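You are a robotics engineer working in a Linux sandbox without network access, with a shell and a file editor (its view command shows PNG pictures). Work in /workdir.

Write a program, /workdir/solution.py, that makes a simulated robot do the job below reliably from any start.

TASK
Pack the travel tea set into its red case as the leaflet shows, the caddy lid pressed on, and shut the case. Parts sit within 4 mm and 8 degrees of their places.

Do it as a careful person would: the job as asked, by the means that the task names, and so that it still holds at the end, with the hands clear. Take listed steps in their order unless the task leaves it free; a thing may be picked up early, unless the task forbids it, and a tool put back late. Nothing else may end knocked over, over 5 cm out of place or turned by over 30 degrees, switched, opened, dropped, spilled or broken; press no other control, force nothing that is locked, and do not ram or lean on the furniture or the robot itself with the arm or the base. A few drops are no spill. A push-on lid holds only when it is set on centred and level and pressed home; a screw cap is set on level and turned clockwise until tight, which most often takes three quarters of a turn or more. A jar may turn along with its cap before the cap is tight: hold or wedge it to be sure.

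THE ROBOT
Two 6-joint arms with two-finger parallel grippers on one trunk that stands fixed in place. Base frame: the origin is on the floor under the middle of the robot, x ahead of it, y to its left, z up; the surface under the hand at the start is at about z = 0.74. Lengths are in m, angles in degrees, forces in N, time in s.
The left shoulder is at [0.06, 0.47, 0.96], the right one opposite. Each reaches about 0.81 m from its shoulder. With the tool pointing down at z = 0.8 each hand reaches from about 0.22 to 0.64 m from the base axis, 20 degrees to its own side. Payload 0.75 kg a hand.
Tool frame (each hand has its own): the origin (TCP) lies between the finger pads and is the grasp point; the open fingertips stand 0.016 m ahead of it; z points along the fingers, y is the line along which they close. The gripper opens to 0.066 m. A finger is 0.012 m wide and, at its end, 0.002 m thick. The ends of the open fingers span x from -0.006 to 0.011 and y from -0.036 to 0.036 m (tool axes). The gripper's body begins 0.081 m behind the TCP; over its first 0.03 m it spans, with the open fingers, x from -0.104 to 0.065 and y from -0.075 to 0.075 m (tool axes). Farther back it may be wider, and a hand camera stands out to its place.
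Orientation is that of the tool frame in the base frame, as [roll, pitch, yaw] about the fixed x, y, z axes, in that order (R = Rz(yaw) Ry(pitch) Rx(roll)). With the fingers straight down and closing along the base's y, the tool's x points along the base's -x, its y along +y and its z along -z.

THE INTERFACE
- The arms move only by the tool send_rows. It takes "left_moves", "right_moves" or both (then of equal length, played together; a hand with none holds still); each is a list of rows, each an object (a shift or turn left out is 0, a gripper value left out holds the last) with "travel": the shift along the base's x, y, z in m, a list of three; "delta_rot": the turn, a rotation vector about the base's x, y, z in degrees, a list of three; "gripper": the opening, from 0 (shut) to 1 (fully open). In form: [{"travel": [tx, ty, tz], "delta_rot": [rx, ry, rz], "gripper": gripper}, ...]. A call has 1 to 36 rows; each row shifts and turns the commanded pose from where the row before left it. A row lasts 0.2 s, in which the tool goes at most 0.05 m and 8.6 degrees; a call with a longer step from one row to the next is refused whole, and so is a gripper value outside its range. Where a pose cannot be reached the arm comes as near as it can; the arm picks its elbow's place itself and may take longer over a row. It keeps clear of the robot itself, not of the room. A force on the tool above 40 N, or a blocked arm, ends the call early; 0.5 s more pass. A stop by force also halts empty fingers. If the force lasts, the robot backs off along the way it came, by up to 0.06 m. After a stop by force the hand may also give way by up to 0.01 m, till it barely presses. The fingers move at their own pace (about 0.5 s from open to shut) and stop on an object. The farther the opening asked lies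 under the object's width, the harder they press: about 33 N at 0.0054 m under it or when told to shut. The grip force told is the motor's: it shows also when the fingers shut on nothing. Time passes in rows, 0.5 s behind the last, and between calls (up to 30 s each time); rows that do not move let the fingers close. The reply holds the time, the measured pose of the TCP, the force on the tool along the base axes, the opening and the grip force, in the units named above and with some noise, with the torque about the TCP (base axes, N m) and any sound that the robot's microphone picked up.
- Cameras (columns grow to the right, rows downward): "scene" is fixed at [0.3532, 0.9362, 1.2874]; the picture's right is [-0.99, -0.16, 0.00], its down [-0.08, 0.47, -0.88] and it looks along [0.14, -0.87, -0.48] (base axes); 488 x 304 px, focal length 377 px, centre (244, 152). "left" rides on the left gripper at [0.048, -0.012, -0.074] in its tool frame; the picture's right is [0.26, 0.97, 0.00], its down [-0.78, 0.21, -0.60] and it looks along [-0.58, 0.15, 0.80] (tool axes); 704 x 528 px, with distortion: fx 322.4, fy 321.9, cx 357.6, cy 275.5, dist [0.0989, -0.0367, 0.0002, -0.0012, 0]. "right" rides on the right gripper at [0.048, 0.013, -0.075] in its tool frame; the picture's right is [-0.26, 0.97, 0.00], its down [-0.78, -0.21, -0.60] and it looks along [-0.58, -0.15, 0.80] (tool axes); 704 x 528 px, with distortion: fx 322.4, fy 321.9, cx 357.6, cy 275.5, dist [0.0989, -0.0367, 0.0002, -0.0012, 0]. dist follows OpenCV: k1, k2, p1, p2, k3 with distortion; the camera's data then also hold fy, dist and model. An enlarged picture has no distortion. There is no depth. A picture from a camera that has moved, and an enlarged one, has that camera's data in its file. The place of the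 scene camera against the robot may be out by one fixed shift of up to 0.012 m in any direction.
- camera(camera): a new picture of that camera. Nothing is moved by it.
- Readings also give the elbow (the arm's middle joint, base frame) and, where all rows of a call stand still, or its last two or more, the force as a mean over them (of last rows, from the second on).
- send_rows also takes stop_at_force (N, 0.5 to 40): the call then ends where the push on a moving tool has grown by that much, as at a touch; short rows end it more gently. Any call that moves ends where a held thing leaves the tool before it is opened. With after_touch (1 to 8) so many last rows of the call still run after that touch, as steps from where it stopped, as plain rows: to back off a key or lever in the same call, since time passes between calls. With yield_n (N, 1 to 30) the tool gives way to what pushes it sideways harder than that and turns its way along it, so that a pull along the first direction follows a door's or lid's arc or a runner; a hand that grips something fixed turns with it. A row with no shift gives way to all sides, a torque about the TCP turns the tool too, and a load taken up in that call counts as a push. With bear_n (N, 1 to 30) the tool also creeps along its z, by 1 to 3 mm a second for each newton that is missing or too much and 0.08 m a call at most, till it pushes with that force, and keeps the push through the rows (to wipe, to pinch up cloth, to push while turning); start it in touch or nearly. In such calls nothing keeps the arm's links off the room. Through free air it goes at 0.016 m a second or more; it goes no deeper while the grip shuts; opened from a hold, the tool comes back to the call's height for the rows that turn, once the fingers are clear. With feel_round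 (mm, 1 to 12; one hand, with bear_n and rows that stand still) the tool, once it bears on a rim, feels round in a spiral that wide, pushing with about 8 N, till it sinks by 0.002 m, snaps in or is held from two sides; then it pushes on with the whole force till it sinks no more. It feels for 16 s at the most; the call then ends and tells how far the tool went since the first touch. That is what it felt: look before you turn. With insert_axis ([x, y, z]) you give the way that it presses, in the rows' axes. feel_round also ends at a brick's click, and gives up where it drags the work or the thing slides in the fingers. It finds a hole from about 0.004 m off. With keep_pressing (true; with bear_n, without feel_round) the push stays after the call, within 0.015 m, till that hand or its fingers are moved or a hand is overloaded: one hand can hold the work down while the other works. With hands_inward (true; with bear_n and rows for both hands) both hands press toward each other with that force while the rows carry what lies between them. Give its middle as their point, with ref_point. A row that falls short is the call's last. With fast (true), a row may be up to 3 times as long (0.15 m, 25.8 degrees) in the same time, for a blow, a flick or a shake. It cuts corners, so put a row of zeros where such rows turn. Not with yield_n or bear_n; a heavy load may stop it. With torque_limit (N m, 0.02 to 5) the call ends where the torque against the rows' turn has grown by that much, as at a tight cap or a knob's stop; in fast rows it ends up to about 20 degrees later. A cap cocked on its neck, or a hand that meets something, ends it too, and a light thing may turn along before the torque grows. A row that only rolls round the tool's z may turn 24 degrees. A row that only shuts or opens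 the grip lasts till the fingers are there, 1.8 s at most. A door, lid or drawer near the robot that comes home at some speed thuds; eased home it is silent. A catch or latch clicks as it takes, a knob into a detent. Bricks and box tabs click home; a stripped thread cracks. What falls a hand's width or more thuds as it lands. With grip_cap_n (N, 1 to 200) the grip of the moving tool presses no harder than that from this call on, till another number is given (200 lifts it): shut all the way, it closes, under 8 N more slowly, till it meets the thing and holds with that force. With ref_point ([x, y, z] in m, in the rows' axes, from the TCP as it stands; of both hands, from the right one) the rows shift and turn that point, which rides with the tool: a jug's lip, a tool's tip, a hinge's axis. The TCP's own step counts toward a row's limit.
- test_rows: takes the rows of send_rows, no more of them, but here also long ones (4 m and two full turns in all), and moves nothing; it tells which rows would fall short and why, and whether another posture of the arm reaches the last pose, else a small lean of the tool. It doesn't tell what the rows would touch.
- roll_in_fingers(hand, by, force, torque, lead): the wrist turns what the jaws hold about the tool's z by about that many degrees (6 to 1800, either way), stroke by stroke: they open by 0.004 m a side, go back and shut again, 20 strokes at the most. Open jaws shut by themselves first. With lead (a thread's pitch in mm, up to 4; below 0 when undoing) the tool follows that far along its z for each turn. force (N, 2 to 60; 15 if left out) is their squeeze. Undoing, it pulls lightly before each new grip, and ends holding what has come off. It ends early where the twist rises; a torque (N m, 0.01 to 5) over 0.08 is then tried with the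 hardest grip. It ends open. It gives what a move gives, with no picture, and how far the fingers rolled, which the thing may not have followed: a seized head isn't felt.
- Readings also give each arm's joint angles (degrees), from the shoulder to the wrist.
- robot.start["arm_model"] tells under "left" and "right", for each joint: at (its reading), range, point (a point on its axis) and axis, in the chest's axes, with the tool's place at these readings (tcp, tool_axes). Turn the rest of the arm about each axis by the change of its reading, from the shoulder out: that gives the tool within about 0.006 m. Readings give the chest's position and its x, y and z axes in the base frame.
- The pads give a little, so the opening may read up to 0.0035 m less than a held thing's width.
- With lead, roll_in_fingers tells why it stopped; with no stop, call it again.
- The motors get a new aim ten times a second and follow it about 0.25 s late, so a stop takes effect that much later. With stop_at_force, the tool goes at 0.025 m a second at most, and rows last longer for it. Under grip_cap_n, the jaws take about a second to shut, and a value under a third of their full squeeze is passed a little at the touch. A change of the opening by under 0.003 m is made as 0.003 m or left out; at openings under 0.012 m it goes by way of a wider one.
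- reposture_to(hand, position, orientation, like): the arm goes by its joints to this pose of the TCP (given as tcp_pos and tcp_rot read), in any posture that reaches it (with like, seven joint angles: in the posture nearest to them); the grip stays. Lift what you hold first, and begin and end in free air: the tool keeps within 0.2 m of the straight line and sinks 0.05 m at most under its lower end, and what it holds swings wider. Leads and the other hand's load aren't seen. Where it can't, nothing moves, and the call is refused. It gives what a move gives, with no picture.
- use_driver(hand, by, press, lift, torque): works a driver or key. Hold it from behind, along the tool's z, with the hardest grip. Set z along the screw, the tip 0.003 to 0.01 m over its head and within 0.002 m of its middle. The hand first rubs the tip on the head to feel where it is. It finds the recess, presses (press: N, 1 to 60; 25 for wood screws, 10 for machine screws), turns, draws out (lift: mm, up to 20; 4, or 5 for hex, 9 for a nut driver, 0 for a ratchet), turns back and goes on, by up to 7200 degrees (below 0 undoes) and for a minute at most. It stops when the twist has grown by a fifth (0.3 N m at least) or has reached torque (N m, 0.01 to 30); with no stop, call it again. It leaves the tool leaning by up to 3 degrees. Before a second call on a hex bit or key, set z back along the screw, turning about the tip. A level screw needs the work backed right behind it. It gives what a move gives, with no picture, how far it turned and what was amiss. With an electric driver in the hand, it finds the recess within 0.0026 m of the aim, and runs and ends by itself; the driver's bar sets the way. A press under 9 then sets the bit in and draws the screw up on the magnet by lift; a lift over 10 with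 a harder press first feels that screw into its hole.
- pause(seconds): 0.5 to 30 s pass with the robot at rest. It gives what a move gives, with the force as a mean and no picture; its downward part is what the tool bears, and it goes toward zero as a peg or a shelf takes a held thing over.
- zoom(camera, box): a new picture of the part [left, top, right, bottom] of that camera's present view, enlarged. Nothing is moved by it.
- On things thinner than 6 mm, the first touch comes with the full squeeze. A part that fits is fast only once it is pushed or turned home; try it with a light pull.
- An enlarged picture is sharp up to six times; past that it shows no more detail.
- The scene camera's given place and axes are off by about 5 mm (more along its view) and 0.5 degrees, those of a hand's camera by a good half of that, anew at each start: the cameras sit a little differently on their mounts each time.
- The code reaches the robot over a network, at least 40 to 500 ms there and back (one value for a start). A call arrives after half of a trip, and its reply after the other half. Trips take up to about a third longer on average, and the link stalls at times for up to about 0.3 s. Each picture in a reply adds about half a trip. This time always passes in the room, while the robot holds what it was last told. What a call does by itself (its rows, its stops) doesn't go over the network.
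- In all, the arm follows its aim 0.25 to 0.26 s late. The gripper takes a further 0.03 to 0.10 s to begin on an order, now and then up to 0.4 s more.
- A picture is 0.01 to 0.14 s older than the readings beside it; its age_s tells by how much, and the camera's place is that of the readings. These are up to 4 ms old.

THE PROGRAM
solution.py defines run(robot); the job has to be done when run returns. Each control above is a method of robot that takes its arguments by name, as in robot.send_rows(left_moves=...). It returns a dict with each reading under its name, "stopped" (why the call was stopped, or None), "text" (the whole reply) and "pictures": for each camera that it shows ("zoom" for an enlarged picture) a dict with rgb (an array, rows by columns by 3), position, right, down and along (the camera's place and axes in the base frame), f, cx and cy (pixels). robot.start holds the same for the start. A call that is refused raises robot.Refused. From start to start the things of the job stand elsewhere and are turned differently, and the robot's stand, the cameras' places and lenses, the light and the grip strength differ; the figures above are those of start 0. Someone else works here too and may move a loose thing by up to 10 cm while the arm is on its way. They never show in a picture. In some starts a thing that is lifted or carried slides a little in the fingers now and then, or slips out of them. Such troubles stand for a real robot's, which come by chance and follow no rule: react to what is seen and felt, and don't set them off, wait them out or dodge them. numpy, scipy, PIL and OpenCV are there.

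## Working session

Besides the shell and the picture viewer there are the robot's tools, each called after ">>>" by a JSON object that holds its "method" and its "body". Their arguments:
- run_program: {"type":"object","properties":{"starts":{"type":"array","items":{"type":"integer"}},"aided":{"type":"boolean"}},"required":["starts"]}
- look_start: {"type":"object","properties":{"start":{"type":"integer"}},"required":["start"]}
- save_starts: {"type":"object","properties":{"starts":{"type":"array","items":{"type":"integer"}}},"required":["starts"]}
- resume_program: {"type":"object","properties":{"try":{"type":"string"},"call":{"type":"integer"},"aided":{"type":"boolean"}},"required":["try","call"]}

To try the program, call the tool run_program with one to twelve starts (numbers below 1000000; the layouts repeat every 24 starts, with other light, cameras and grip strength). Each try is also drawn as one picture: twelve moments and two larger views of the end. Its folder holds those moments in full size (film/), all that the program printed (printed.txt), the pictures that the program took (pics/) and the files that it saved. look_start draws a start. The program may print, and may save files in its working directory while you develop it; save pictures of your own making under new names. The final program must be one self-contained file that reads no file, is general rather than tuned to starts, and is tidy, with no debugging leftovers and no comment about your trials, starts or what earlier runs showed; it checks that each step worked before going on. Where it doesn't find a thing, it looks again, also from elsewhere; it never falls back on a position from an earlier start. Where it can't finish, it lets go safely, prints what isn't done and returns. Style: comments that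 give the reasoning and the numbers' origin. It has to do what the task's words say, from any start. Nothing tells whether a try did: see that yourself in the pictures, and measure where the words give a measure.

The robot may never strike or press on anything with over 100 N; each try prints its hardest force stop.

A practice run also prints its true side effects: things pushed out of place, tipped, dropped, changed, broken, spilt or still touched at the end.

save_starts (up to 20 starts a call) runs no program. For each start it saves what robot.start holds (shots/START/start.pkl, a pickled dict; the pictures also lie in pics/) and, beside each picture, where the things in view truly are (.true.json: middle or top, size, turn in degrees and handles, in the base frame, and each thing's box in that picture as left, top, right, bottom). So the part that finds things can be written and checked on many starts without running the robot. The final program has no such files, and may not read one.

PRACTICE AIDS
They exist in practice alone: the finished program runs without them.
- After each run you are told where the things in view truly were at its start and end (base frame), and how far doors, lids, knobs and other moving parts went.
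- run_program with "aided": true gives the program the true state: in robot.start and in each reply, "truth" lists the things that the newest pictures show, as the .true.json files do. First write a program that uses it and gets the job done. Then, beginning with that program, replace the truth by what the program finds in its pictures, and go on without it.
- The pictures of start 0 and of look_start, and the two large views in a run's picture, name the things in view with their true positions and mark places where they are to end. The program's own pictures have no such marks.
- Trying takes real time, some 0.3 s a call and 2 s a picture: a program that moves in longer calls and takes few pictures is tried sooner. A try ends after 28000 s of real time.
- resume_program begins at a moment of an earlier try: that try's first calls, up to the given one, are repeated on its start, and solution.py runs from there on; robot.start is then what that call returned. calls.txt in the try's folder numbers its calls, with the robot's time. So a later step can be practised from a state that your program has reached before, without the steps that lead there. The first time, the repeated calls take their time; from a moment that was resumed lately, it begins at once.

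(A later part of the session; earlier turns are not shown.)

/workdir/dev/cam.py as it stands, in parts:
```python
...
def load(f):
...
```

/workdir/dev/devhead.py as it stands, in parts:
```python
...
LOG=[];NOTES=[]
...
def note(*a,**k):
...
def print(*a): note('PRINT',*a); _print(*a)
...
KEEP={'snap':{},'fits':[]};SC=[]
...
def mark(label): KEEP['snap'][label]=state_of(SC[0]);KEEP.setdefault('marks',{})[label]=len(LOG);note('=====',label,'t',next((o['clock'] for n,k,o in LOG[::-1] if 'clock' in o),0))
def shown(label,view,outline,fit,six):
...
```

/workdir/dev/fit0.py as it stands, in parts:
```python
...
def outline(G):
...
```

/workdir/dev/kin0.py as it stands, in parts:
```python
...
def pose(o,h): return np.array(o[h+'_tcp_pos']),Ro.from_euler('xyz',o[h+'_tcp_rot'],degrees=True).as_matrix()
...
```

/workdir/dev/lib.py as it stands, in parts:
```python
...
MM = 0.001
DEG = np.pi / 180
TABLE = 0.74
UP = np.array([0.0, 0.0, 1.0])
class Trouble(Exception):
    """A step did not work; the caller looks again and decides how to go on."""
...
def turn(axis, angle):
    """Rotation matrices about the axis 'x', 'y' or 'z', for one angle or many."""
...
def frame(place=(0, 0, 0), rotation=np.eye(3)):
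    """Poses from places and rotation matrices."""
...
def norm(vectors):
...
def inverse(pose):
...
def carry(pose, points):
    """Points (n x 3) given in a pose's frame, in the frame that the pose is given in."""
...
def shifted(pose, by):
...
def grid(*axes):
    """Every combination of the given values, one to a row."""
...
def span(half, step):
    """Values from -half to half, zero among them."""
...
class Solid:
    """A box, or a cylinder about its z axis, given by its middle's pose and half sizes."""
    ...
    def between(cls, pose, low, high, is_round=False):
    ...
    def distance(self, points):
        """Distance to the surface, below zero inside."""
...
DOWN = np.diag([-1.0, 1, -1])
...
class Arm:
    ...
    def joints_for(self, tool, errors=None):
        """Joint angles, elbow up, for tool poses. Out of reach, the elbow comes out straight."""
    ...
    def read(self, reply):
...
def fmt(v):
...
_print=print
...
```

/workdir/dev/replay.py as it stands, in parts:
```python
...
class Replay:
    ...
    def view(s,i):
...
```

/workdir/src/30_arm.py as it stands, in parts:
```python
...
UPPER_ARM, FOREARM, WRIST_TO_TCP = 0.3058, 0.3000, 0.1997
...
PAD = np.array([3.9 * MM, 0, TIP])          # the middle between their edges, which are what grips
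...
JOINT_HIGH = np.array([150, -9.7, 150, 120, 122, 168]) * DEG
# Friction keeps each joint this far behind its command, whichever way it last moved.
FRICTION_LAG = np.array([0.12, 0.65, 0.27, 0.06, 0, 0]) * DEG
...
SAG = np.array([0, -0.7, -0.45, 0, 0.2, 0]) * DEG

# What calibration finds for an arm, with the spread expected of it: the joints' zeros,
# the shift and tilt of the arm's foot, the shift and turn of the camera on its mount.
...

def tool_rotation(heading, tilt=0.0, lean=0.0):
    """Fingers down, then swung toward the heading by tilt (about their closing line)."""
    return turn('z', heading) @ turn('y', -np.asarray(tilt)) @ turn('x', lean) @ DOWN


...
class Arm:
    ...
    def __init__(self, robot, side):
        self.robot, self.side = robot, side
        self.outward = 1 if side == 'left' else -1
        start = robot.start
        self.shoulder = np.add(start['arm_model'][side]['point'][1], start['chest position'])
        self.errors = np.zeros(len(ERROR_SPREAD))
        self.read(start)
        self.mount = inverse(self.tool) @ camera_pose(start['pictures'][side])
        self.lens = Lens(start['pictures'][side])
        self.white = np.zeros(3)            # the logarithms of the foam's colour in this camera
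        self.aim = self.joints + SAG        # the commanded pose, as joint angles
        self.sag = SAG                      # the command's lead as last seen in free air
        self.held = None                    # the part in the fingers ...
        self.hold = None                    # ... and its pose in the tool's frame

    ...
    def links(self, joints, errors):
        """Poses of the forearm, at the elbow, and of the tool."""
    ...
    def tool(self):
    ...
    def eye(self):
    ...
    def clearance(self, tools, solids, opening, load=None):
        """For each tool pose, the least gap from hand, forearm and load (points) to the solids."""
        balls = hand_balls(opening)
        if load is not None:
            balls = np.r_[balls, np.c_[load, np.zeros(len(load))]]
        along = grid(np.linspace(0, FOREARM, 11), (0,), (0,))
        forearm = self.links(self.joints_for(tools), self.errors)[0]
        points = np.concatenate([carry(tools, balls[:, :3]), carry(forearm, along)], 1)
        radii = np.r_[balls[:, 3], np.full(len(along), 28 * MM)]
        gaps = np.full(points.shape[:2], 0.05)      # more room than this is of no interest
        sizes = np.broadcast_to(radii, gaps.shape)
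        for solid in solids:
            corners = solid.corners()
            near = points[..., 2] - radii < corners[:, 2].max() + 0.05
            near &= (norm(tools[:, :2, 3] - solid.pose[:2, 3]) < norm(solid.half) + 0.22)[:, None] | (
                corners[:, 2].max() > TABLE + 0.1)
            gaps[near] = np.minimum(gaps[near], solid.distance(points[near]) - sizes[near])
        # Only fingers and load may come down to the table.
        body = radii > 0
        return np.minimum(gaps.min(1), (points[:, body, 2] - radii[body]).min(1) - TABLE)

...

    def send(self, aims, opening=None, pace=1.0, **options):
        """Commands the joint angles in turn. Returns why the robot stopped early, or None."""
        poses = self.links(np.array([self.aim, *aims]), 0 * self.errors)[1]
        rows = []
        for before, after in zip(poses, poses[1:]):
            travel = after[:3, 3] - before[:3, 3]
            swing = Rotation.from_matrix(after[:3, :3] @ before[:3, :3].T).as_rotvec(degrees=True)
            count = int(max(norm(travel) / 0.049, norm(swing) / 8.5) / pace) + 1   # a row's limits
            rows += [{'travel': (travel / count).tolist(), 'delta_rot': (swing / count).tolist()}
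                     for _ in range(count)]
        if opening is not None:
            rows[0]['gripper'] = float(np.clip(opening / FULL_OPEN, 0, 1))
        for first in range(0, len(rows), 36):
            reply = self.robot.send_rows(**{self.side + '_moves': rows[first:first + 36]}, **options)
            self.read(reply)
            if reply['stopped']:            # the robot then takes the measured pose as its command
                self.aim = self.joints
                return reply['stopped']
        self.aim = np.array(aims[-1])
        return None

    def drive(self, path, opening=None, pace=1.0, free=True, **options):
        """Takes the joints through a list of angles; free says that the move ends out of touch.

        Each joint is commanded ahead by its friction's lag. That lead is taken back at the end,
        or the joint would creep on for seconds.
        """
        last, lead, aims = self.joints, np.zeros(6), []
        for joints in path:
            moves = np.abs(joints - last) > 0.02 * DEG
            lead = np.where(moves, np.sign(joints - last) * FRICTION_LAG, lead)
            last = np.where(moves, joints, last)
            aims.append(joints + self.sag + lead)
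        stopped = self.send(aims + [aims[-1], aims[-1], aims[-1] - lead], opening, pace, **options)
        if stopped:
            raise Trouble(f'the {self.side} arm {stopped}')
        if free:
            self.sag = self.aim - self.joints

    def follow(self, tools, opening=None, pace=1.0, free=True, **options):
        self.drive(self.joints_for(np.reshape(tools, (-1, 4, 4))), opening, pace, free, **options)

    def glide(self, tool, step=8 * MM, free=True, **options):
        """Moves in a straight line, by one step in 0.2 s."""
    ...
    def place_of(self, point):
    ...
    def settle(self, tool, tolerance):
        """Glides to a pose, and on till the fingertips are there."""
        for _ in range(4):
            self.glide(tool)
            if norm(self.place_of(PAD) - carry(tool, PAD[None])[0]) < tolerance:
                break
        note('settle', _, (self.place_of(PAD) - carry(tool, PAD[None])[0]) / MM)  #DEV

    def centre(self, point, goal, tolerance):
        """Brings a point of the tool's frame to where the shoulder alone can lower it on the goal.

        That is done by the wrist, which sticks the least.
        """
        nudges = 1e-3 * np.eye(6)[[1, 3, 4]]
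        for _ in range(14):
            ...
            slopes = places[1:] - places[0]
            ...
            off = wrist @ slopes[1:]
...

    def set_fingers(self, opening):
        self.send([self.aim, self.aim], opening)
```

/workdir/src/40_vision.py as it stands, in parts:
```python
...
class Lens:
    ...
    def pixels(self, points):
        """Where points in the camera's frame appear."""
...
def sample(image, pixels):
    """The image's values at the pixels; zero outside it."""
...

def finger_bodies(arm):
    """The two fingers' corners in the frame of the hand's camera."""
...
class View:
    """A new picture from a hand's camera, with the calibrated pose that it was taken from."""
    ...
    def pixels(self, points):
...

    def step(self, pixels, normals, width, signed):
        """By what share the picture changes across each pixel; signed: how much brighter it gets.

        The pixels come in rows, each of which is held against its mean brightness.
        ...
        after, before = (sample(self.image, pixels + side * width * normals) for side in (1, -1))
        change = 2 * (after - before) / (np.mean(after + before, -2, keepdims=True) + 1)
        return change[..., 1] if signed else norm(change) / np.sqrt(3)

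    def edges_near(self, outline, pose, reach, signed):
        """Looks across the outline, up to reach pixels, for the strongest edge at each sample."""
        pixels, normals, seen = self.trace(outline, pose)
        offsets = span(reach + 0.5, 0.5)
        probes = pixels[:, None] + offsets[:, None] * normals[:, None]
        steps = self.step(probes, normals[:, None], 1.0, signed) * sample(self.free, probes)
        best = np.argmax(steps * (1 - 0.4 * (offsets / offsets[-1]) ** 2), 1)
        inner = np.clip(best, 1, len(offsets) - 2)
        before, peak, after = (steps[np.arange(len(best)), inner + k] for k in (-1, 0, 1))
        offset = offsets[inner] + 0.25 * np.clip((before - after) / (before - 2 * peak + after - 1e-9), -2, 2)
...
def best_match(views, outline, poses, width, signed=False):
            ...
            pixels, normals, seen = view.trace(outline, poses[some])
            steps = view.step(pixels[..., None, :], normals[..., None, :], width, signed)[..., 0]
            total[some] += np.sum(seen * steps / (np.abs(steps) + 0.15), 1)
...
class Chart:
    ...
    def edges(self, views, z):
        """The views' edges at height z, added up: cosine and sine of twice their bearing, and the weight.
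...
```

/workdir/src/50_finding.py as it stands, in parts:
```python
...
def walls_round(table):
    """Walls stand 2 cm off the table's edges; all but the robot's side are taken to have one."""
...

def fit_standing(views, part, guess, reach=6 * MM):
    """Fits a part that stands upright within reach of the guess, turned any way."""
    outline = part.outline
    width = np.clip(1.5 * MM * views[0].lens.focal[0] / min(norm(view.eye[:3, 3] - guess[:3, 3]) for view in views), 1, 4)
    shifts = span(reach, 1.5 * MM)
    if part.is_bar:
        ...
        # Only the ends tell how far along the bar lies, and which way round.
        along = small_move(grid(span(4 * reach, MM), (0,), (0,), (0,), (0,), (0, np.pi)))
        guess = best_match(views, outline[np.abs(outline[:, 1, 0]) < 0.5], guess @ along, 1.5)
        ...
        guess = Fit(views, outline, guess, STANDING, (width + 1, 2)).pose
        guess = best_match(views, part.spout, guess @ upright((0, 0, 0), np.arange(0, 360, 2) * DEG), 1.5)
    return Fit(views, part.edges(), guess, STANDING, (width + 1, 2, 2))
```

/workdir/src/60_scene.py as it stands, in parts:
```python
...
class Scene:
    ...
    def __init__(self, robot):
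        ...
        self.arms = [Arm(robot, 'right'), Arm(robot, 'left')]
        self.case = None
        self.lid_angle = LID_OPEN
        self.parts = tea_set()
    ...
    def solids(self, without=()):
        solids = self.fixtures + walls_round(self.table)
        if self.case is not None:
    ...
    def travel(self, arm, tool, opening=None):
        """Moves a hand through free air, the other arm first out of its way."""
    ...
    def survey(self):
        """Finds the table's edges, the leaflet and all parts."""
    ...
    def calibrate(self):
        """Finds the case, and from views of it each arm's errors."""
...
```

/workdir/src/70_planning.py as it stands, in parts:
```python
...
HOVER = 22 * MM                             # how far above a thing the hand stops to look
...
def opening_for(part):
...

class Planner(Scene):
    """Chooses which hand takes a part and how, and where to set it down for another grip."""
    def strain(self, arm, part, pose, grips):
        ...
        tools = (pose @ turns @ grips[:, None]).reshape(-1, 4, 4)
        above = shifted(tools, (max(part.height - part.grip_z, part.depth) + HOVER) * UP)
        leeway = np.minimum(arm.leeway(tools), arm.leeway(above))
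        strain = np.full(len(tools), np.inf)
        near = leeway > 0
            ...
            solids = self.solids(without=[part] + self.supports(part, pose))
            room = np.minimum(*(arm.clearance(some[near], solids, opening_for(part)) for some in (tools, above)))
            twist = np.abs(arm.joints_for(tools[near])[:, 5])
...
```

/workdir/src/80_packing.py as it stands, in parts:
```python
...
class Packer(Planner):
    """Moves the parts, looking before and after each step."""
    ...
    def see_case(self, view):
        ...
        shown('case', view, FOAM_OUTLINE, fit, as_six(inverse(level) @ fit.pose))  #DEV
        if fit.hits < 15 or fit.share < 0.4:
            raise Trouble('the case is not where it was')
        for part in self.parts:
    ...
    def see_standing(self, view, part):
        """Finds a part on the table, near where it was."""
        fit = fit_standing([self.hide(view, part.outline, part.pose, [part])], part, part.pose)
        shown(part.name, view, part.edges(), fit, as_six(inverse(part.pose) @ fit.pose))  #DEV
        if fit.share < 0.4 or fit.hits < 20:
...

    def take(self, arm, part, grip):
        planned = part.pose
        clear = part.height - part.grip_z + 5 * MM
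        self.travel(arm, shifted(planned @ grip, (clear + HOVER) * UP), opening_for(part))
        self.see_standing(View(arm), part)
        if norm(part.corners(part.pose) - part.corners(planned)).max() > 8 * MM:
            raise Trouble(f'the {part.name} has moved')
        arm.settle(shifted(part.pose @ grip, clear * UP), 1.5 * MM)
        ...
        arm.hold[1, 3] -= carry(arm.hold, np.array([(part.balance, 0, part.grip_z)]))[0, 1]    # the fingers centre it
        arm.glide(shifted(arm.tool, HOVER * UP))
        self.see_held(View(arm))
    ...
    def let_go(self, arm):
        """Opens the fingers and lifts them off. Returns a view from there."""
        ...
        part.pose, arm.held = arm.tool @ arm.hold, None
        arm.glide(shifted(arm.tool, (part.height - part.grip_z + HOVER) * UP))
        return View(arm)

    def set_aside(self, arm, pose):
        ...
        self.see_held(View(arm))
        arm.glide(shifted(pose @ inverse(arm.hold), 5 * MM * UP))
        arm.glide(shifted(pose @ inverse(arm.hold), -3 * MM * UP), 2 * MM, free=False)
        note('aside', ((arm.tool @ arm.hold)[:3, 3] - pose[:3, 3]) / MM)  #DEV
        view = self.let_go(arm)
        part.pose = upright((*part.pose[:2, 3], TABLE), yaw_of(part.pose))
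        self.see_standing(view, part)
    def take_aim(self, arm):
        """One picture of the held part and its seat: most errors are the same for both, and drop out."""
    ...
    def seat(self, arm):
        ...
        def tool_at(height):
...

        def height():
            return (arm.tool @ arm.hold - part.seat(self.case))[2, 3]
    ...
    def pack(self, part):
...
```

```bash
cd /workdir && cat runs/016_start9/notes.txt | cut -c1-400
```

```text
[3] q [1.08,-31.18,44.72,2.54,52.38,-6.04] 
[4] 10.30 a  0.00  0.00  0.00  0.00 |q -0.00  0.08 -0.47  0.00  0.29  0.01 | [-4.4,-0.9,-2.1] 
[5] 11.20 a  0.10  0.00  0.00  0.00 |q -0.02  0.21 -0.75  0.07  0.55  0.05 | [-4.2,-0.9,-2.1] 
[6] 12.00 a  0.20  0.00  0.00  0.00 |q -0.02  0.31 -0.79  0.05  0.59  0.06 | [-4.3,-0.9,-3.] 
[7] 12.80 a  0.30  0.00  0.00  0.00 |q -0.02  0.42 -0.82  0.06  0.51  0.05 | [-4.1,-0.9,-3.9] 
[8] 13.70 a  0.40  0.00  0.00  0.00 |q -0.02  0.43 -0.79  0.07  0.36  0.04 | [-3.8,-0.9,-4.1] 
[9] 14.50 a  0.50  0.00  0.00  0.00 |q -0.02  0.49 -0.86  0.03  0.27  0.15 | [-3.3,-1.,-4.1] 
[10] 15.30 a  0.60  0.00  0.00  0.00 |q  0.04  0.69 -0.99 -0.42  0.56  0.49 | [-4.,-1.5,-6.] 
[11] 16.10 a  0.70  0.00  0.00  0.00 |q  0.06  0.72 -0.88 -0.42  0.43  0.50 | [-4.1,-1.4,-6.8] 
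[12] 17.00 a  0.80  0.00  0.00  0.00 |q  0.06  0.78 -0.90 -0.44  0.49  0.50 | [-4.3,-1.4,-7.4] 
[13] 17.80 a  0.90  0.00  0.00  0.00 |q  0.05  0.79 -0.88 -0.42  0.35  0.49 | [-4.,-1.4,-7.5] 
[14] 18.60 a  1.00  0.00  0.00  0.00 |q  0.08  1.00 -0.97 -0.44  0.34  0.52 | [-3.9,-1.2,-9.2] 
[15] 19.50 a  1.10  0.00  0.00  0.00 |q  0.06  0.96 -0.66 -0.40 -0.13  0.47 | [-3.7,-1.3,-10.1] 
[16] 20.30 a  1.20  0.00  0.00  0.00 |q  0.07  1.24 -0.65 -0.37  0.38  0.46 | [-5.9,-1.1,-14.] 
[17] 21.10 a  0.90  0.00  0.00  0.00 |q  0.08  1.33 -1.19 -0.39  0.84  0.49 | [-5.1,-1.,-12.1] 
[18] 21.90 a  0.60  0.00  0.00  0.00 |q  0.10  1.38 -1.31 -0.65  0.89  0.66 | [-4.8,-1.5,-12.] 
[19] 22.80 a  0.30  0.00  0.00  0.00 |q  0.17  1.36 -1.38 -0.65  1.07  0.64 | [-5.1,-0.7,-11.6] 
[20] 23.70 a  0.00  0.00  0.00  0.00 |q  0.16  1.38 -1.42 -0.37  0.72  0.28 | [-3.8,-0.1,-11.] 
[21] 24.50 a -0.30  0.00  0.00  0.00 |q  0.17  1.34 -1.39 -0.38  0.72  0.29 | [-3.9,0.,-10.8] 
[22] 25.30 a -0.60  0.00  0.00  0.00 |q  0.17  1.34 -1.40 -0.29  0.64  0.34 | [-3.6,0.3,-10.6] 
[23] 26.20 a -0.30  0.00  0.00  0.00 |q  0.16  1.29 -1.28 -0.27  0.47  0.31 | [-3.5,0.2,-10.6] 
[24] 27.00 a  0.00  0.00  0.00  0.00 |q  0.16  1.35 -1.28 -0.27  0.41  0.31 | [-3.4,0.2,-11.2] 
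[25] 27.90 a  0.30  0.00  0.00  0.00 |q  0.15  1.31 -1.20 -0.46  0.35  0.33 | [-3.5,-0.4,-11.2] 
[26] 28.70 a  0.60  0.00  0.00  0.00 |q  0.15  1.34 -1.26 -0.39  0.39  0.37 | [-3.4,-0.2,-11.2] 
[27] 29.60 a  0.90  0.00  0.00  0.00 |q  0.17  1.32 -1.23 -0.41  0.48  0.40 | [-3.8,-0.1,-11.3] 
[28] 30.40 a  1.20  0.00  0.00  0.00 |q  0.16  1.35 -1.26 -0.40  0.38  0.39 | [-3.4,-0.1,-11.3] 
[29] 31.30 a  1.20  0.00  0.00  0.08 |q  0.18  1.33 -0.90 -0.41  0.15  0.40 | [-4.2,0.,-13.] 
[30] 32.10 a  1.20  0.00  0.00  0.16 |q  0.15  1.35 -0.68 -0.57  0.39  0.46 | [-6.,-0.8,-15.] 
[31] 32.90 a  1.20  0.00  0.00  0.24 |q  0.15  1.40 -0.79 -0.67  0.65  0.43 | [-6.4,-1.1,-15.2] 
[32] 33.70 a  1.20  0.00  0.00  0.32 |q  0.15  1.42 -0.84 -0.67  0.67  0.43 | [-6.3,-1.1,-15.2] 
[33] 34.60 a  1.20  0.00  0.00  0.40 |q  0.17  1.45 -0.89 -0.73  0.69  0.58 | [-6.2,-1.,-15.2] 
[34] 35.40 a  1.20  0.00  0.00  0.48 |q  0.17  1.45 -0.88 -0.73  0.68  0.58 | [-6.2,-1.,-15.3] 
[35] 36.30 a  1.20  0.00  0.00  0.56 |q  0.19  1.48 -0.92 -0.47  1.11  0.53 | [-7.5,0.,-15.9] 
[36] 37.10 a  1.20  0.00  0.00  0.64 |q  0.19  1.50 -0.98 -0.47  1.15  0.53 | [-7.4,0.,-15.8] 
[37] 37.90 a  1.20  0.00  0.00  0.56 |q  0.19  1.51 -0.97 -0.47  1.13  0.53 | [-7.4,0.,-15.9] 
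[38] 38.80 a  1.20  0.00  0.00  0.48 |q  0.17  1.64 -1.24 -0.34  1.27  0.43 | [-6.9,0.1,-15.9] 
[39] 39.60 a  1.20  0.00  0.00  0.40 |q  0.17  1.66 -1.29 -0.34  1.31  0.44 | [-6.8,0.1,-15.8] 
[40] 40.40 a  1.20  0.00  0.00  0.32 |q  0.17  1.69 -1.35 -0.34  1.33  0.44 | [-6.7,0.1,-15.8] 
[41] 41.20 a  1.20  0.00  0.00  0.24 |q  0.22  1.65 -1.27 -0.38  1.10  0.60 | [-6.2,0.5,-15.5] 
[42] 42.10 a  1.20  0.00  0.00  0.16 |q  0.19  1.69 -1.32 -0.23  1.02  0.48 | [-5.8,0.6,-15.5] 
[43] 42.90 a  1.20  0.00  0.00  0.08 |q  0.19  1.69 -1.32 -0.23  1.02  0.48 | [-5.8,0.6,-15.5] 
[44] 43.70 a  1.20  0.00  0.00  0.00 |q  0.17  1.77 -1.27 -0.51  0.57  0.53 | [-4.7,-0.4,-16.1] 
[45] 44.50 a  1.20  0.00  0.00 -0.08 |q  0.17  1.77 -1.26 -0.51  0.56  0.53 | [-4.7,-0.4,-16.2] 
[46] 45.40 a  1.20  0.00  0.00 -0.16 |q  0.17  1.78 -1.26 -0.51  0.54  0.53 | [-4.7,-0.4,-16.3] 
[47] 46.20 a  1.20  0.00  0.10 -0.16 |q  0.17  1.79 -1.25 -0.51  0.53  0.53 | [-4.7,-0.4,-16.4] 
[48] 47.00 a  1.20  0.00  0.20 -0.16 |q  0.18  1.79 -1.25 -0.51  0.53  0.55 | [-4.7,-0.3,-16.4] 
[49] 47.80 a  1.20  0.00  0.30 -0.16 |q  0.18  1.79 -1.25 -0.51  0.53  0.55 | [-4.7,-0.3,-16.4] 
[50] 48.70 a  1.20  0.00  0.40 -0.16 |q  0.19  1.79 -1.25 -0.52  0.51  0.56 | [-4.7,-0.2,-16.5] 
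[51] 49.50 a  1.20  0.00  0.50 -0.16 |q  0.22  1.73 -1.12  0.02  0.50  0.63 | [-5.1,1.7,-16.5] 
[52] 50.30 a  1.20  0.00  0.60 -0.16 |q  0.22  1.68 -1.00  0.04  0.33  0.62 | [-5.,1.7,-16.5] 
[53] 51.20 a  1.20  0.00  0.70 -0.16 |q  0.22  1.71 -1.05  0.03  0.35  0.62 | [-4.9,1.7,-16.5] 
[54] 52.00 a  1.20  0.00  0.80 -0.16 |q  0.22  1.78 -1.23  0.02  0.54  0.64 | [-4.9,1.7,-16.5] 
[55] 52.80 a  1.20  0.15  0.80 -0.16 |q  0.22  1.79 -1.22  0.02  0.53  0.64 | [-4.9,1.7,-16.6] 
[56] 53.60 a  1.20  0.30  0.80 -0.16 |q  0.18  1.80 -0.78  0.17  0.20  0.49 | [-5.8,1.6,-19.] 
[57] 54.50 a  1.20  0.45  0.80 -0.16 |q  0.18  1.81 -0.70  0.17  0.11  0.49 | [-5.9,1.6,-19.5] 
[58] 55.30 a  1.20  0.60  0.80 -0.16 |q  0.16  1.76 -0.58  0.54  0.46  0.43 | [-7.5,2.4,-20.2] 
[59] 56.10 a  1.20  0.75  0.80 -0.16 |q  0.19  1.82 -0.46  0.52  0.39  0.46 | [-7.9,2.6,-21.5] 
[60] 56.90 a  1.20  0.90  0.80 -0.16 |q  0.19  1.86 -0.15  0.52  0.13  0.45 | [-8.6,2.6,-23.6] 
[61] 57.80 a  1.20  1.05  0.80 -0.16 |q  0.18  1.79 -0.01  0.52  0.16  0.44 | [-9.2,2.5,-23.8] 
[62] 58.60 a  1.20  1.20  0.80 -0.16 |q  0.19  1.87 -0.17  0.50  0.34  0.46 | [-9.2,2.5,-23.9] 
[63] 59.40 a  1.20  1.05  0.80 -0.16 |q  0.20  1.84 -0.09  0.47  0.49  0.50 | [-10.,2.6,-24.2] 
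[64] 60.20 a  1.20  0.90  0.80 -0.16 |q  0.21  1.81 -0.05  0.46  0.58  0.51 | [-10.4,2.6,-24.3] 
[65] 61.10 a  1.20  0.75  0.80 -0.16 |q  0.18  1.80 -0.46  0.40  0.79  0.44 | [-9.2,2.2,-21.9] 
[66] 61.90 a  1.20  0.60  0.80 -0.16 |q  0.20  1.81 -0.64  0.27  0.86  0.54 | [-8.6,2.1,-20.9] 
[67] 62.80 a  1.20  0.45  0.80 -0.16 |q  0.19  1.84 -0.87  0.62  0.48  0.50 | [-6.4,2.9,-19.2] 
[68] 63.60 a  1.20  0.30  0.80 -0.16 |q  0.20  1.82 -0.81  0.62  0.44  0.51 | [-6.5,3.,-19.3] 
[69] 64.40 a  1.20  0.15  0.80 -0.16 |q  0.20  1.80 -0.77  0.43  0.31  0.54 | [-6.2,2.5,-19.2] 
[70] 65.20 a  1.20  0.00  0.80 -0.16 |q  0.18  1.80 -0.79  0.49  0.33  0.39 | [-6.2,2.4,-19.1] 
[71] 66.10 a  1.20 -0.15  0.80 -0.16 |q  0.17  1.85 -1.40  0.49  0.68  0.39 | [-4.7,2.4,-16.3] 
[71] [] 
[71] real 34.56 cpu 0.18 
```

```bash
cd /workdir/dev
cat > t37.py <<'E'
from replay import *
for run in ['013_start4','013_start9']+[f'008_start{n}' for n in (0,5,14,15)]:
    R=Replay(run)
    for s,arm in R.arm.items():
        cmd=frame(np.add(R.start[s+'_tcp_pos'],(0,0,.009)),DOWN);D=[]
        for i,(n,k,o) in enumerate(R.log[:220]):
            if n=='send_rows' and s+'_moves' in k:
                A=[arm.joints_for(cmd,0*arm.errors)]
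                for r in k[s+'_moves']:
                    cmd=frame(cmd[:3,3]+r['travel'],Rotation.from_rotvec(r['delta_rot'],degrees=True).as_matrix()@cmd[:3,:3]);A.append(arm.joints_for(cmd,0*arm.errors))
                if run<'010':A+=[A[-1]]*3
                if len(A)<8:continue
                arm.read(o);q=arm.joints
                D.append((A[-2]-q,A[-2]-A[-5],A[-5]-A[-6],q))
        L,d1,d2,q=np.moveaxis(np.array(D),1,0)
        out=''
        for j,load in((1,np.cos(q[:,1])*.3058+.3*np.cos(q[:,1]+q[:,2])),(2,.5*np.cos(q[:,1]+q[:,2])),(0,.5+0*q[:,0]),(3,.5+0*q[:,0]),(4,.5+0*q[:,0])):
            ok=(np.abs(d1[:,j])>.25*DEG)&(d1[:,j]*d2[:,j]>0);d=np.sign(d1[ok,j]);l=load[ok]-.5
            X=np.c_[np.ones(ok.sum()),l,d,d*l];c=np.linalg.lstsq(X,L[ok,j]/DEG,rcond=None)[0]
            out+=f' j{j} {fmt(c if j in(1,2) else c[[0,2]])} {np.std(X@c-L[ok,j]/DEG):.2f}'
        lib._print(run[4:],s[0],out)
E
python3 t37.py
```

```text
start4 r  j1 [-1.19,-3.3,0.76,1.17] 0.49 j2 [-0.9,-1.77,0.76,3.94] 0.42 j0 [0.14,0.08] 0.17 j3 [-0.01,0.15] 0.50 j4 [0.43,0.23] 0.55
start4 l  j1 [-0.93,-1.44,0.98,2.76] 0.46 j2 [-1.36,-7.79,0.16,-8.49] 0.78 j0 [-0.07,0.08] 0.21 j3 [0.15,0.12] 0.22 j4 [0.37,0.17] 0.42
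start9 r  j1 [-1.41,-3.49,0.9,1.89] 0.39 j2 [-0.19,-0.15,0.15,-0.65] 0.71 j0 [-0.03,0.01] 0.38 j3 [-0.09,-0.02] 0.63 j4 [-0.14,-0.09] 0.50
start9 l  j1 [-1.41,-2.46,0.79,1.68] 0.35 j2 [-0.45,-2.13,0.2,-0.69] 0.64 j0 [0.03,0.16] 0.25 j3 [0.02,0.25] 0.25 j4 [0.12,0.13] 0.49
start0 r  j1 [-1.66,-3.98,1.,2.54] 0.25 j2 [0.16,1.23,0.5,6.44] 0.48 j0 [-0.05,0.15] 0.19 j3 [-0.04,0.34] 0.26 j4 [-0.37,0.14] 0.34
start0 l  j1 [-0.91,-2.42,0.93,1.4] 0.26 j2 [-1.15,9.69,0.67,-8.77] 0.42 j0 [0.07,0.04] 0.33 j3 [-0.11,0.31] 0.42 j4 [0.48,0.42] 0.33
start5 r  j1 [-1.25,-3.33,1.08,2.46] 0.43 j2 [-0.83,4.15,0.61,-0.63] 0.52 j0 [-0.11,0.25] 0.99 j3 [-0.3,0.53] 0.57 j4 [0.34,0.21] 0.27
start5 l  j1 [-1.23,-4.1,1.2,2.94] 0.22 j2 [-1.19,-3.95,0.6,-0.93] 0.40 j0 [0.02,0.01] 0.19 j3 [-0.13,0.46] 0.36 j4 [0.53,0.2] 0.24
start14 r  j1 [-0.79,-2.58,1.14,3.29] 0.34 j2 [-1.39,24.77,0.63,-33.22] 0.55 j0 [-0.02,0.21] 0.54 j3 [0.01,0.22] 0.32 j4 [0.75,0.26] 0.46
start14 l  j1 [-1.15,-4.41,0.99,2.68] 0.49 j2 [-0.89,-28.35,0.6,36.06] 0.86 j0 [-0.07,-0.05] 0.17 j3 [0.12,0.36] 0.25 j4 [-0.23,0.48] 0.67
start15 r  j1 [-0.95,-3.47,0.92,1.09] 0.29 j2 [-0.86,5.94,0.54,-2.25] 0.46 j0 [0.12,-0.02] 0.32 j3 [-0.28,0.46] 0.40 j4 [0.23,0.27] 0.40
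start15 l  j1 [-0.98,-2.27,0.94,1.27] 0.31 j2 [-1.05,15.43,0.42,-21.94] 0.39 j0 [0.05,-0.03] 0.18 j3 [-0.07,0.36] 0.23 j4 [0.58,0.25] 0.31
```

```bash
cd /workdir && python3 - <<'E'
p='src/30_arm.py';s=open(p).read()
a=s.index('# Friction keeps each joint');b=s.index('# What calibration finds')
s=s[:a]+'\n'+s[b:]
s=s.replace('''def tool_rotation(heading''','''def lags(joints):
    """How far the command leads the joints: to carry the arm, and for friction whichever way they move.

    At the shoulder both grow with the wrist's distance. The figures are means over many moves.
    """
    reach = UPPER_ARM * np.cos(joints[1]) + FOREARM * np.cos(joints[1] + joints[2])
    return np.array([0, -2.4 * reach, -0.7, 0, 0.25, 0]) * DEG, np.array([0.1, 1.7 * reach, 0.35, 0.15, 0.1, 0]) * DEG


def tool_rotation(heading''')
s=s.replace('''        self.aim = self.joints + SAG        # the commanded pose, as joint angles
        self.sag = SAG                      # the command's lead as last seen in free air
''','''        self.trim = np.zeros(6)             # what the command's lead was last seen to lack
        self.aim = self.resting(self.joints)    # the commanded pose, as joint angles
''')
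s=s.replace('''    def send(self, aims, opening=None, pace=1.0, **options):
        """Commands the joint angles in turn. Returns why the robot stopped early, or None."""''','''    def resting(self, joints):
        """The command under which the joints stay at these angles."""
        return joints + lags(joints)[0] + self.trim

    def send(self, aims, opening=None, pace=1.0, **options):
        """Commands the joint angles in turn. Returns the robot's reply."""''')
a=s.index("            if reply['stopped']:");b=s.index('    def follow(')
s=s[:a]+'''            if reply['stopped']:            # the robot then takes the measured pose as its command
                self.aim = self.joints
                raise Trouble(f'the {self.side} arm {reply["stopped"]}')
            if 'out of reach' in reply['text']:
                self.aim = self.resting(self.joints)
                raise Trouble(f'the {self.side} arm fell short')
        self.aim = np.array(aims[-1])
        return reply

    def drive(self, path, opening=None, pace=1.0, free=True, **options):
        """Takes the joints through a list of angles; free says that the move ends out of touch.

        Each joint is commanded ahead by its friction's lag. That lead is taken back at the end,
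        or the joint would creep on for seconds.
        """
        last, way, aims = self.joints, np.zeros(6), []
        for joints in path:
            moves = np.abs(joints - last) > 0.02 * DEG
            way, last = np.where(moves, np.sign(joints - last), way), np.where(moves, joints, last)
            aims.append(self.resting(joints) + way * lags(joints)[1])
        self.send(aims + [aims[-1], aims[-1], self.resting(path[-1])], opening, pace, **options)
        if free:
            self.trim = self.trim + np.clip(path[-1] - self.joints, -DEG, DEG)

'''+s[b:]
a=s.index('    def centre(');b=s.index('    def set_fingers')
s=s[:a]+'''    def nudge(self, by, **options):
        """Shifts the command itself."""
        exact = 0 * self.errors
        return self.send([self.joints_for(shifted(self.links(self.aim, exact)[1], by), exact)], **options)

    def lower(self, point, goal, step, slack):
        """Lowers a point of the tool's frame to the goal, steering it sideways after each step.

        Going one way only, the joints follow to within 1 mm. It ends early once the command has
        gone on by slack without the tool. Returns the height that is left.
        """
        behind = 0.0
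        for _ in range(40):
            off = goal - self.place_of(point)
            TRACE.append(off)  #DEV
            if off[2] > -0.4 * MM or behind > slack:
                break
            down = min(step, 0.5 * MM - 0.7 * off[2])
            self.nudge((*np.clip(0.6 * off[:2], -MM, MM), -down))
            sunk = goal[2] - self.place_of(point)[2] - off[2]
            behind = behind + down - sunk if sunk < 0.5 * down else 0.0
        trace()  #DEV
        return -off[2]

    def relax(self):
        """Takes back whatever the arm presses with."""
        self.send([self.resting(self.joints)])

'''+s[b:]
s=s.replace("        note('settle', _, (self.place_of(PAD) - carry(tool, PAD[None])[0]) / MM)  #DEV\n","        if _ > 1: note('settle', _, (self.place_of(PAD) - carry(tool, PAD[None])[0]) / MM)  #DEV\n")
open(p,'w').write(s)

p='src/60_scene.py';s=open(p).read()
s=s.replace('''        self.case = None
''','''        # The robot's own deck, and each arm's foot and waist on it.
        self.body = [Solid.between(np.eye(4), (-0.3, -0.6, TABLE), (0.176, 0.6, 0.838))] + [
            Solid.between(frame(arm.shoulder), (-radius, -radius, -0.13), (radius, radius, top), True)
            for arm in self.arms for radius, top in ((0.11, -0.1), (0.065, 0.05))]
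        self.case = None
''',1).replace("solids = self.fixtures + walls_round(self.table)","solids = self.body + self.fixtures + walls_round(self.table)")
open(p,'w').write(s)

p='src/30_arm.py';s=open(p).read()
a=s.index("        for solid in solids:\n            corners");b=s.index("        # Only fingers and load")
s=s[:a]+'''        for solid in solids:
            corners = solid.corners()
            near = np.all((points > corners.min(0) - 0.085) & (points < corners.max(0) + 0.085), -1)
            gaps[near] = np.minimum(gaps[near], solid.distance(points[near]) - sizes[near])
'''+s[b:]
open(p,'w').write(s)

p='src/40_vision.py';s=open(p).read()
s=s.replace('''        pixels, normals, seen = self.trace(outline, pose)
        offsets = span(reach + 0.5, 0.5)
        probes = pixels[:, None] + offsets[:, None] * normals[:, None]
        steps = self.step(probes, normals[:, None], 1.0, signed) * sample(self.free, probes)
''','''        pixels, normals, seen = self.trace(outline, pose)
        offsets = span(reach + 0.5, 0.5)
        # Five probes side by side, over 3 mm of the edge, even out the grain.
        abreast = self.pixels(carry(pose, outline[:, 0] + span(1.4, 0.7)[:, None, None] * MM * outline[:, 1]))
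        probes = abreast[:, :, None] + offsets[:, None] * normals[:, None]
        steps = strength(self.change(probes, normals[:, None], 1.0).mean(0), signed) * sample(self.free, probes[2])
''')
s=s.replace('''    def step(self, pixels, normals, width, signed):
        """By what share the picture changes across each pixel; signed: how much brighter it gets.
''','''    def change(self, pixels, normals, width):
        """By what share each colour changes across each pixel.
''').replace('''        change = 2 * (after - before) / (np.mean(after + before, -2, keepdims=True) + 1)
        return change[..., 1] if signed else norm(change) / np.sqrt(3)
''','''        return 2 * (after - before) / (np.mean(after + before, -2, keepdims=True) + 1)
''').replace("steps = view.step(pixels[..., None, :], normals[..., None, :], width, signed)[..., 0]","steps = strength(view.change(pixels[..., None, :], normals[..., None, :], width), signed)[..., 0]")
s=s.replace('''def finger_bodies(arm):''','''def strength(change, signed):
    """How strong an edge is; signed, only one that gets brighter counts."""
    return change[..., 1] if signed else norm(change) / np.sqrt(3)


def finger_bodies(arm):''')
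open(p,'w').write(s)

p='src/50_finding.py';s=open(p).read()
s=s.replace('''reach=6 * MM):
    """Fits a part that stands upright within reach of the guess, turned any way."""''','''swing=np.pi):
    """Fits a part that stands upright near the guess, turned from it by up to swing."""''')
s=s.replace("shifts = span(reach, 1.5 * MM)","shifts = span(6 * MM, 1.5 * MM)").replace("grid(span(4 * reach, MM), (0,), (0,), (0,), (0,), (0, np.pi)))","grid(span(4 * MM + 7 * MM * swing, MM), (0,), (0,), (0,), (0,), span(swing, np.pi)))")
s=s.replace("np.arange(0, 360, 2) * DEG), 1.5)","span(swing, 2 * DEG)), 1.5)")
open(p,'w').write(s)

p='src/70_planning.py';s=open(p).read()
s=s.replace('''class Planner(Scene):''','''def clear_of(part, tools):
    """From a grip, the tool pose with the fingertips just above the part."""
    return shifted(tools, (part.height - part.grip_z + 8 * MM) * UP)


def backed_off(part, tools):
    """From a grip, the tool pose from which to look at the part: back along the camera's line of sight."""
    return clear_of(part, tools) @ frame(HOVER * np.array([0.44, 0, -0.9]))


class Planner(Scene):''')
s=s.replace('''        above = shifted(tools, (max(part.height - part.grip_z, part.depth) + HOVER) * UP)
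        leeway = np.minimum(arm.leeway(tools), arm.leeway(above))
''','''        stations = np.array([tools, shifted(tools, (part.depth + HOVER) * UP), backed_off(part, tools)])
        leeway = arm.leeway(stations).min(0)
''').replace("room = np.minimum(*(arm.clearance(some[near], solids, opening_for(part)) for some in (tools, above)))","room = np.min([arm.clearance(some[near], solids, opening_for(part)) for some in stations], 0)")
open(p,'w').write(s)

p='src/80_packing.py';s=open(p).read()
s=s.replace("part, part.pose)\n        shown(part.name, view, part.edges()","part, part.pose, 12 * DEG)\n        shown(part.name, view, part.edges()")
s=s.replace('''        if fit.hits < 15 or fit.share < 0.4:
            raise''','''        if fit.seen < 20:
            return
        if fit.share < 0.4:
            raise''')
a=s.index('    def take(');b=s.index('        self.see_standing(View(arm), part)\n        arm.set_fingers')
s=s[:a]+'''    def take(self, arm, part, grip):
        self.travel(arm, backed_off(part, part.pose @ grip), opening_for(part))
        self.see_standing(View(arm), part)
        arm.settle(clear_of(part, part.pose @ grip), 3 * MM)
        arm.lower(PAD, carry(part.pose @ grip, PAD[None])[0], 7 * MM, 20 * MM)
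        arm.relax()
'''+s[b:]
s=s.replace("arm.glide(shifted(arm.tool, HOVER * UP))","arm.settle(shifted(arm.tool, HOVER * UP), 6 * MM)")
s=s.replace('''        arm.glide(shifted(arm.tool, (part.height - part.grip_z + HOVER) * UP))
''','''        gripping = arm.tool
        arm.settle(clear_of(part, gripping), 5 * MM)
        arm.glide(backed_off(part, gripping))
''')
s=s.replace('''        arm.glide(shifted(pose @ inverse(arm.hold), 5 * MM * UP))
        arm.glide(shifted(pose @ inverse(arm.hold), -3 * MM * UP), 2 * MM, free=False)
''','''        arm.settle(shifted(pose @ inverse(arm.hold), HOVER / 2 * UP), 3 * MM)
        arm.lower(arm.hold[:3, 3], pose[:3, 3] + 2 * MM * UP, 5 * MM, 20 * MM)
        arm.lower(arm.hold[:3, 3], pose[:3, 3] - 3 * MM * UP, 1.5 * MM, 2 * MM)
''')
a=s.index("        def height():");b=s.index("        view = self.let_go(arm)\n        self.see_case")
s=s[:a]+'''        for _ in range(8):
            self.take_aim(arm)
            arm.settle(tool_at(part.depth + HOVER / 2), 3 * MM)
            foot, bottom = arm.hold[:3, 3], part.seat(self.case)[:3, 3]
            arm.lower(foot, bottom + (part.depth + 2.5 * MM) * UP, 3 * MM, 20 * MM)
            if arm.lower(foot, bottom + (part.depth - 3 * MM) * UP, 1.5 * MM, 5 * MM) < 1.2 * MM:
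                break
            arm.settle(tool_at(part.depth + HOVER), 5 * MM)
        else:
            raise Trouble(f'the {part.name} does not go in')
        arm.lower(foot, bottom - MM * UP, 5 * MM, 3 * MM)
'''+s[b:]
open(p,'w').write(s)
E
cat >> dev/devhead.py <<'E'
TRACE=[]
def trace():
    note('    low',len(TRACE),' '.join('%.1f,%.1f,%.1f'%tuple(-o/MM) for o in TRACE[-7:]));KEEP.setdefault('low',[]).append((len(LOG),np.array(TRACE)));TRACE.clear()
E
cat > dev/x6.py <<'E'
def run(robot):
    sc=Packer(robot);sc.calibrate();mark('calibrated');sc.survey()
    cups=sc.parts[-4:]
    for c,p in zip(cups,sorted((c.pose for c in cups),key=lambda p:(inverse(sc.case)@p)[0,3])):c.pose=p
    for part in sc.parts[7:10]+sc.parts[5:7]+sc.parts[10:12]:
        mark(part.name)
        try:sc.pack(part)
        except Trouble as t:
            print(t);break
    mark('packed')
E
python3 dev/build.py dev/x6.py; grep -n "SAG\|\.sag\|FRICTION_LAG" src/*.py
```

```text
1638 lines
```

>>> {"method": "run_program", "body": {"starts": [4,1], "aided": true}}

```text
start 4: the program ran to its end; ended at 234 s after 91 calls; force stops 0; side effects: none; picture: runs/017_start4/film.png
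truly, at the start (base frame, m): tea case middle [0.41, -0.06, 0.756], turned -90.0 degrees; clay teapot middle [0.435, -0.472, 0.769], turned -164.0 degrees; infuser basket middle [0.527, 0.176, 0.762], turned 121.0 degrees; teapot lid middle [0.581, -0.265, 0.752], turned 152.0 degrees; porcelain jug middle [0.263, 0.16, 0.774], turned 84.0 degrees; brass strainer middle [0.341, -0.269, 0.752], turned 79.0 degrees; small tea caddy middle [0.346, 0.151, 0.77], turned 91.0 degrees; caddy stopper middle [0.44, 0.141, 0.75], turned 148.0 degrees; small tea cup middle [0.315, 0.362, 0.758], turned -157.0 degrees; small tea cup middle [0.36, 0.246, 0.758], turned 20.0 degrees; small tea cup middle [0.423, -0.309, 0.758], turned -15.0 degrees; small tea cup middle [0.325, -0.462, 0.758], turned 95.0 degrees; bamboo tongs middle [0.448, 0.31, 0.748], turned -102.0 degrees; bamboo scoop middle [0.552, -0.426, 0.748], turned 40.0 degrees; caddy lid middle [0.292, -0.383, 0.756], turned -122.0 degrees; tea case lid middle [0.603, -0.06, 0.874], turned to 102.0 degrees (shut 0.0, open 102.0)
truly, at the end (base frame, m): tea case middle [0.41, -0.06, 0.756], turned -90.0 degrees; clay teapot middle [0.435, -0.472, 0.769], turned -164.0 degrees; infuser basket middle [0.527, 0.176, 0.762], turned 121.0 degrees; porcelain jug middle [0.263, 0.16, 0.774], turned 84.0 degrees; brass strainer middle [0.341, -0.269, 0.752], turned 79.0 degrees; small tea caddy middle [0.346, 0.151, 0.77], turned 91.0 degrees; caddy stopper middle [0.44, 0.141, 0.75], turned 148.0 degrees; small tea cup middle [0.315, 0.362, 0.758], turned -157.0 degrees; small tea cup middle [0.36, 0.246, 0.758], turned 20.0 degrees; small tea cup middle [0.423, -0.309, 0.758], turned -15.0 degrees; bamboo tongs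 middle [0.448, 0.31, 0.748], turned -102.0 degrees; bamboo scoop middle [0.552, -0.426, 0.748], turned 40.0 degrees; tea case lid middle [0.603, -0.06, 0.874], turned to 102.0 degrees (shut 0.0, open 102.0); leaflet middle [0.737, 0.307, 0.873], turned -91.0 degrees
truly, parts that move: tea case lid turns from 0 (shut) to 102 (open) degrees: 102 at the start, 102 to 102 on the way, 102 at the end
the caddy is not where it was

start 1: the program ran to its end; ended at 254 s after 122 calls; force stops 0; side effects: none; picture: runs/017_start1/film.png
truly, at the start (base frame, m): tea case middle [0.489, -0.226, 0.756], turned -86.0 degrees; clay teapot middle [0.329, -0.45, 0.769], turned -64.0 degrees; infuser basket middle [0.62, -0.006, 0.762], turned 65.0 degrees; porcelain jug middle [0.483, 0.105, 0.774], turned 81.0 degrees; brass strainer middle [0.463, -0.445, 0.752], turned -99.0 degrees; small tea caddy middle [0.451, 0.212, 0.77], turned -26.0 degrees; caddy stopper middle [0.632, 0.122, 0.75], turned -132.0 degrees; small tea cup middle [0.524, 0.012, 0.758], turned 169.0 degrees; small tea cup middle [0.341, 0.219, 0.758], turned 120.0 degrees; small tea cup middle [0.687, -0.476, 0.758], turned 120.0 degrees; small tea cup middle [0.498, -0.636, 0.758], turned -1.0 degrees; bamboo tongs middle [0.566, 0.241, 0.748], turned -103.0 degrees; bamboo scoop middle [0.593, -0.458, 0.748], turned -134.0 degrees; caddy lid middle [0.364, -0.585, 0.756], turned 14.0 degrees; tea case lid middle [0.682, -0.213, 0.874], turned to 102.0 degrees (shut 0.0, open 102.0)
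truly, at the end (base frame, m): tea case middle [0.489, -0.226, 0.756], turned -86.0 degrees; clay teapot middle [0.329, -0.45, 0.769], turned -64.0 degrees; infuser basket middle [0.62, -0.006, 0.762], turned 65.0 degrees; porcelain jug middle [0.483, 0.105, 0.774], turned 81.0 degrees; brass strainer middle [0.463, -0.445, 0.752], turned -99.0 degrees; small tea caddy middle [0.409, 0.013, 0.77], turned -39.0 degrees; caddy stopper middle [0.632, 0.122, 0.75], turned -132.0 degrees; small tea cup middle [0.524, 0.012, 0.758], turned 169.0 degrees; small tea cup middle [0.341, 0.219, 0.758], turned 120.0 degrees; small tea cup middle [0.687, -0.476, 0.758], turned 120.0 degrees; bamboo tongs middle [0.566, 0.241, 0.748], turned -103.0 degrees; bamboo scoop middle [0.593, -0.458, 0.748], turned -134.0 degrees; caddy lid middle [0.364, -0.585, 0.756], turned 14.0 degrees; tea case lid middle [0.682, -0.213, 0.874], turned to 102.0 degrees (shut 0.0, open 102.0); yellow t-shirt middle [0.567, 0.704, 0.766], its own corners (two of the hem, then the upper outer ends) [[0.585, 0.696, 0.741], [0.551, 0.755, 0.741], [0.529, 0.791, 0.745], [0.633, 0.631, 0.741]], the middle of its top edge [0.567, 0.819, 0.741], 24% lying open; leaflet middle [0.838, 0.15, 0.873], turned -95.0 degrees
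truly, parts that move: tea case lid turns from 0 (shut) to 102 (open) degrees: 102 at the start, 102 to 102 on the way, 102 at the end
the caddy is not where it was
```

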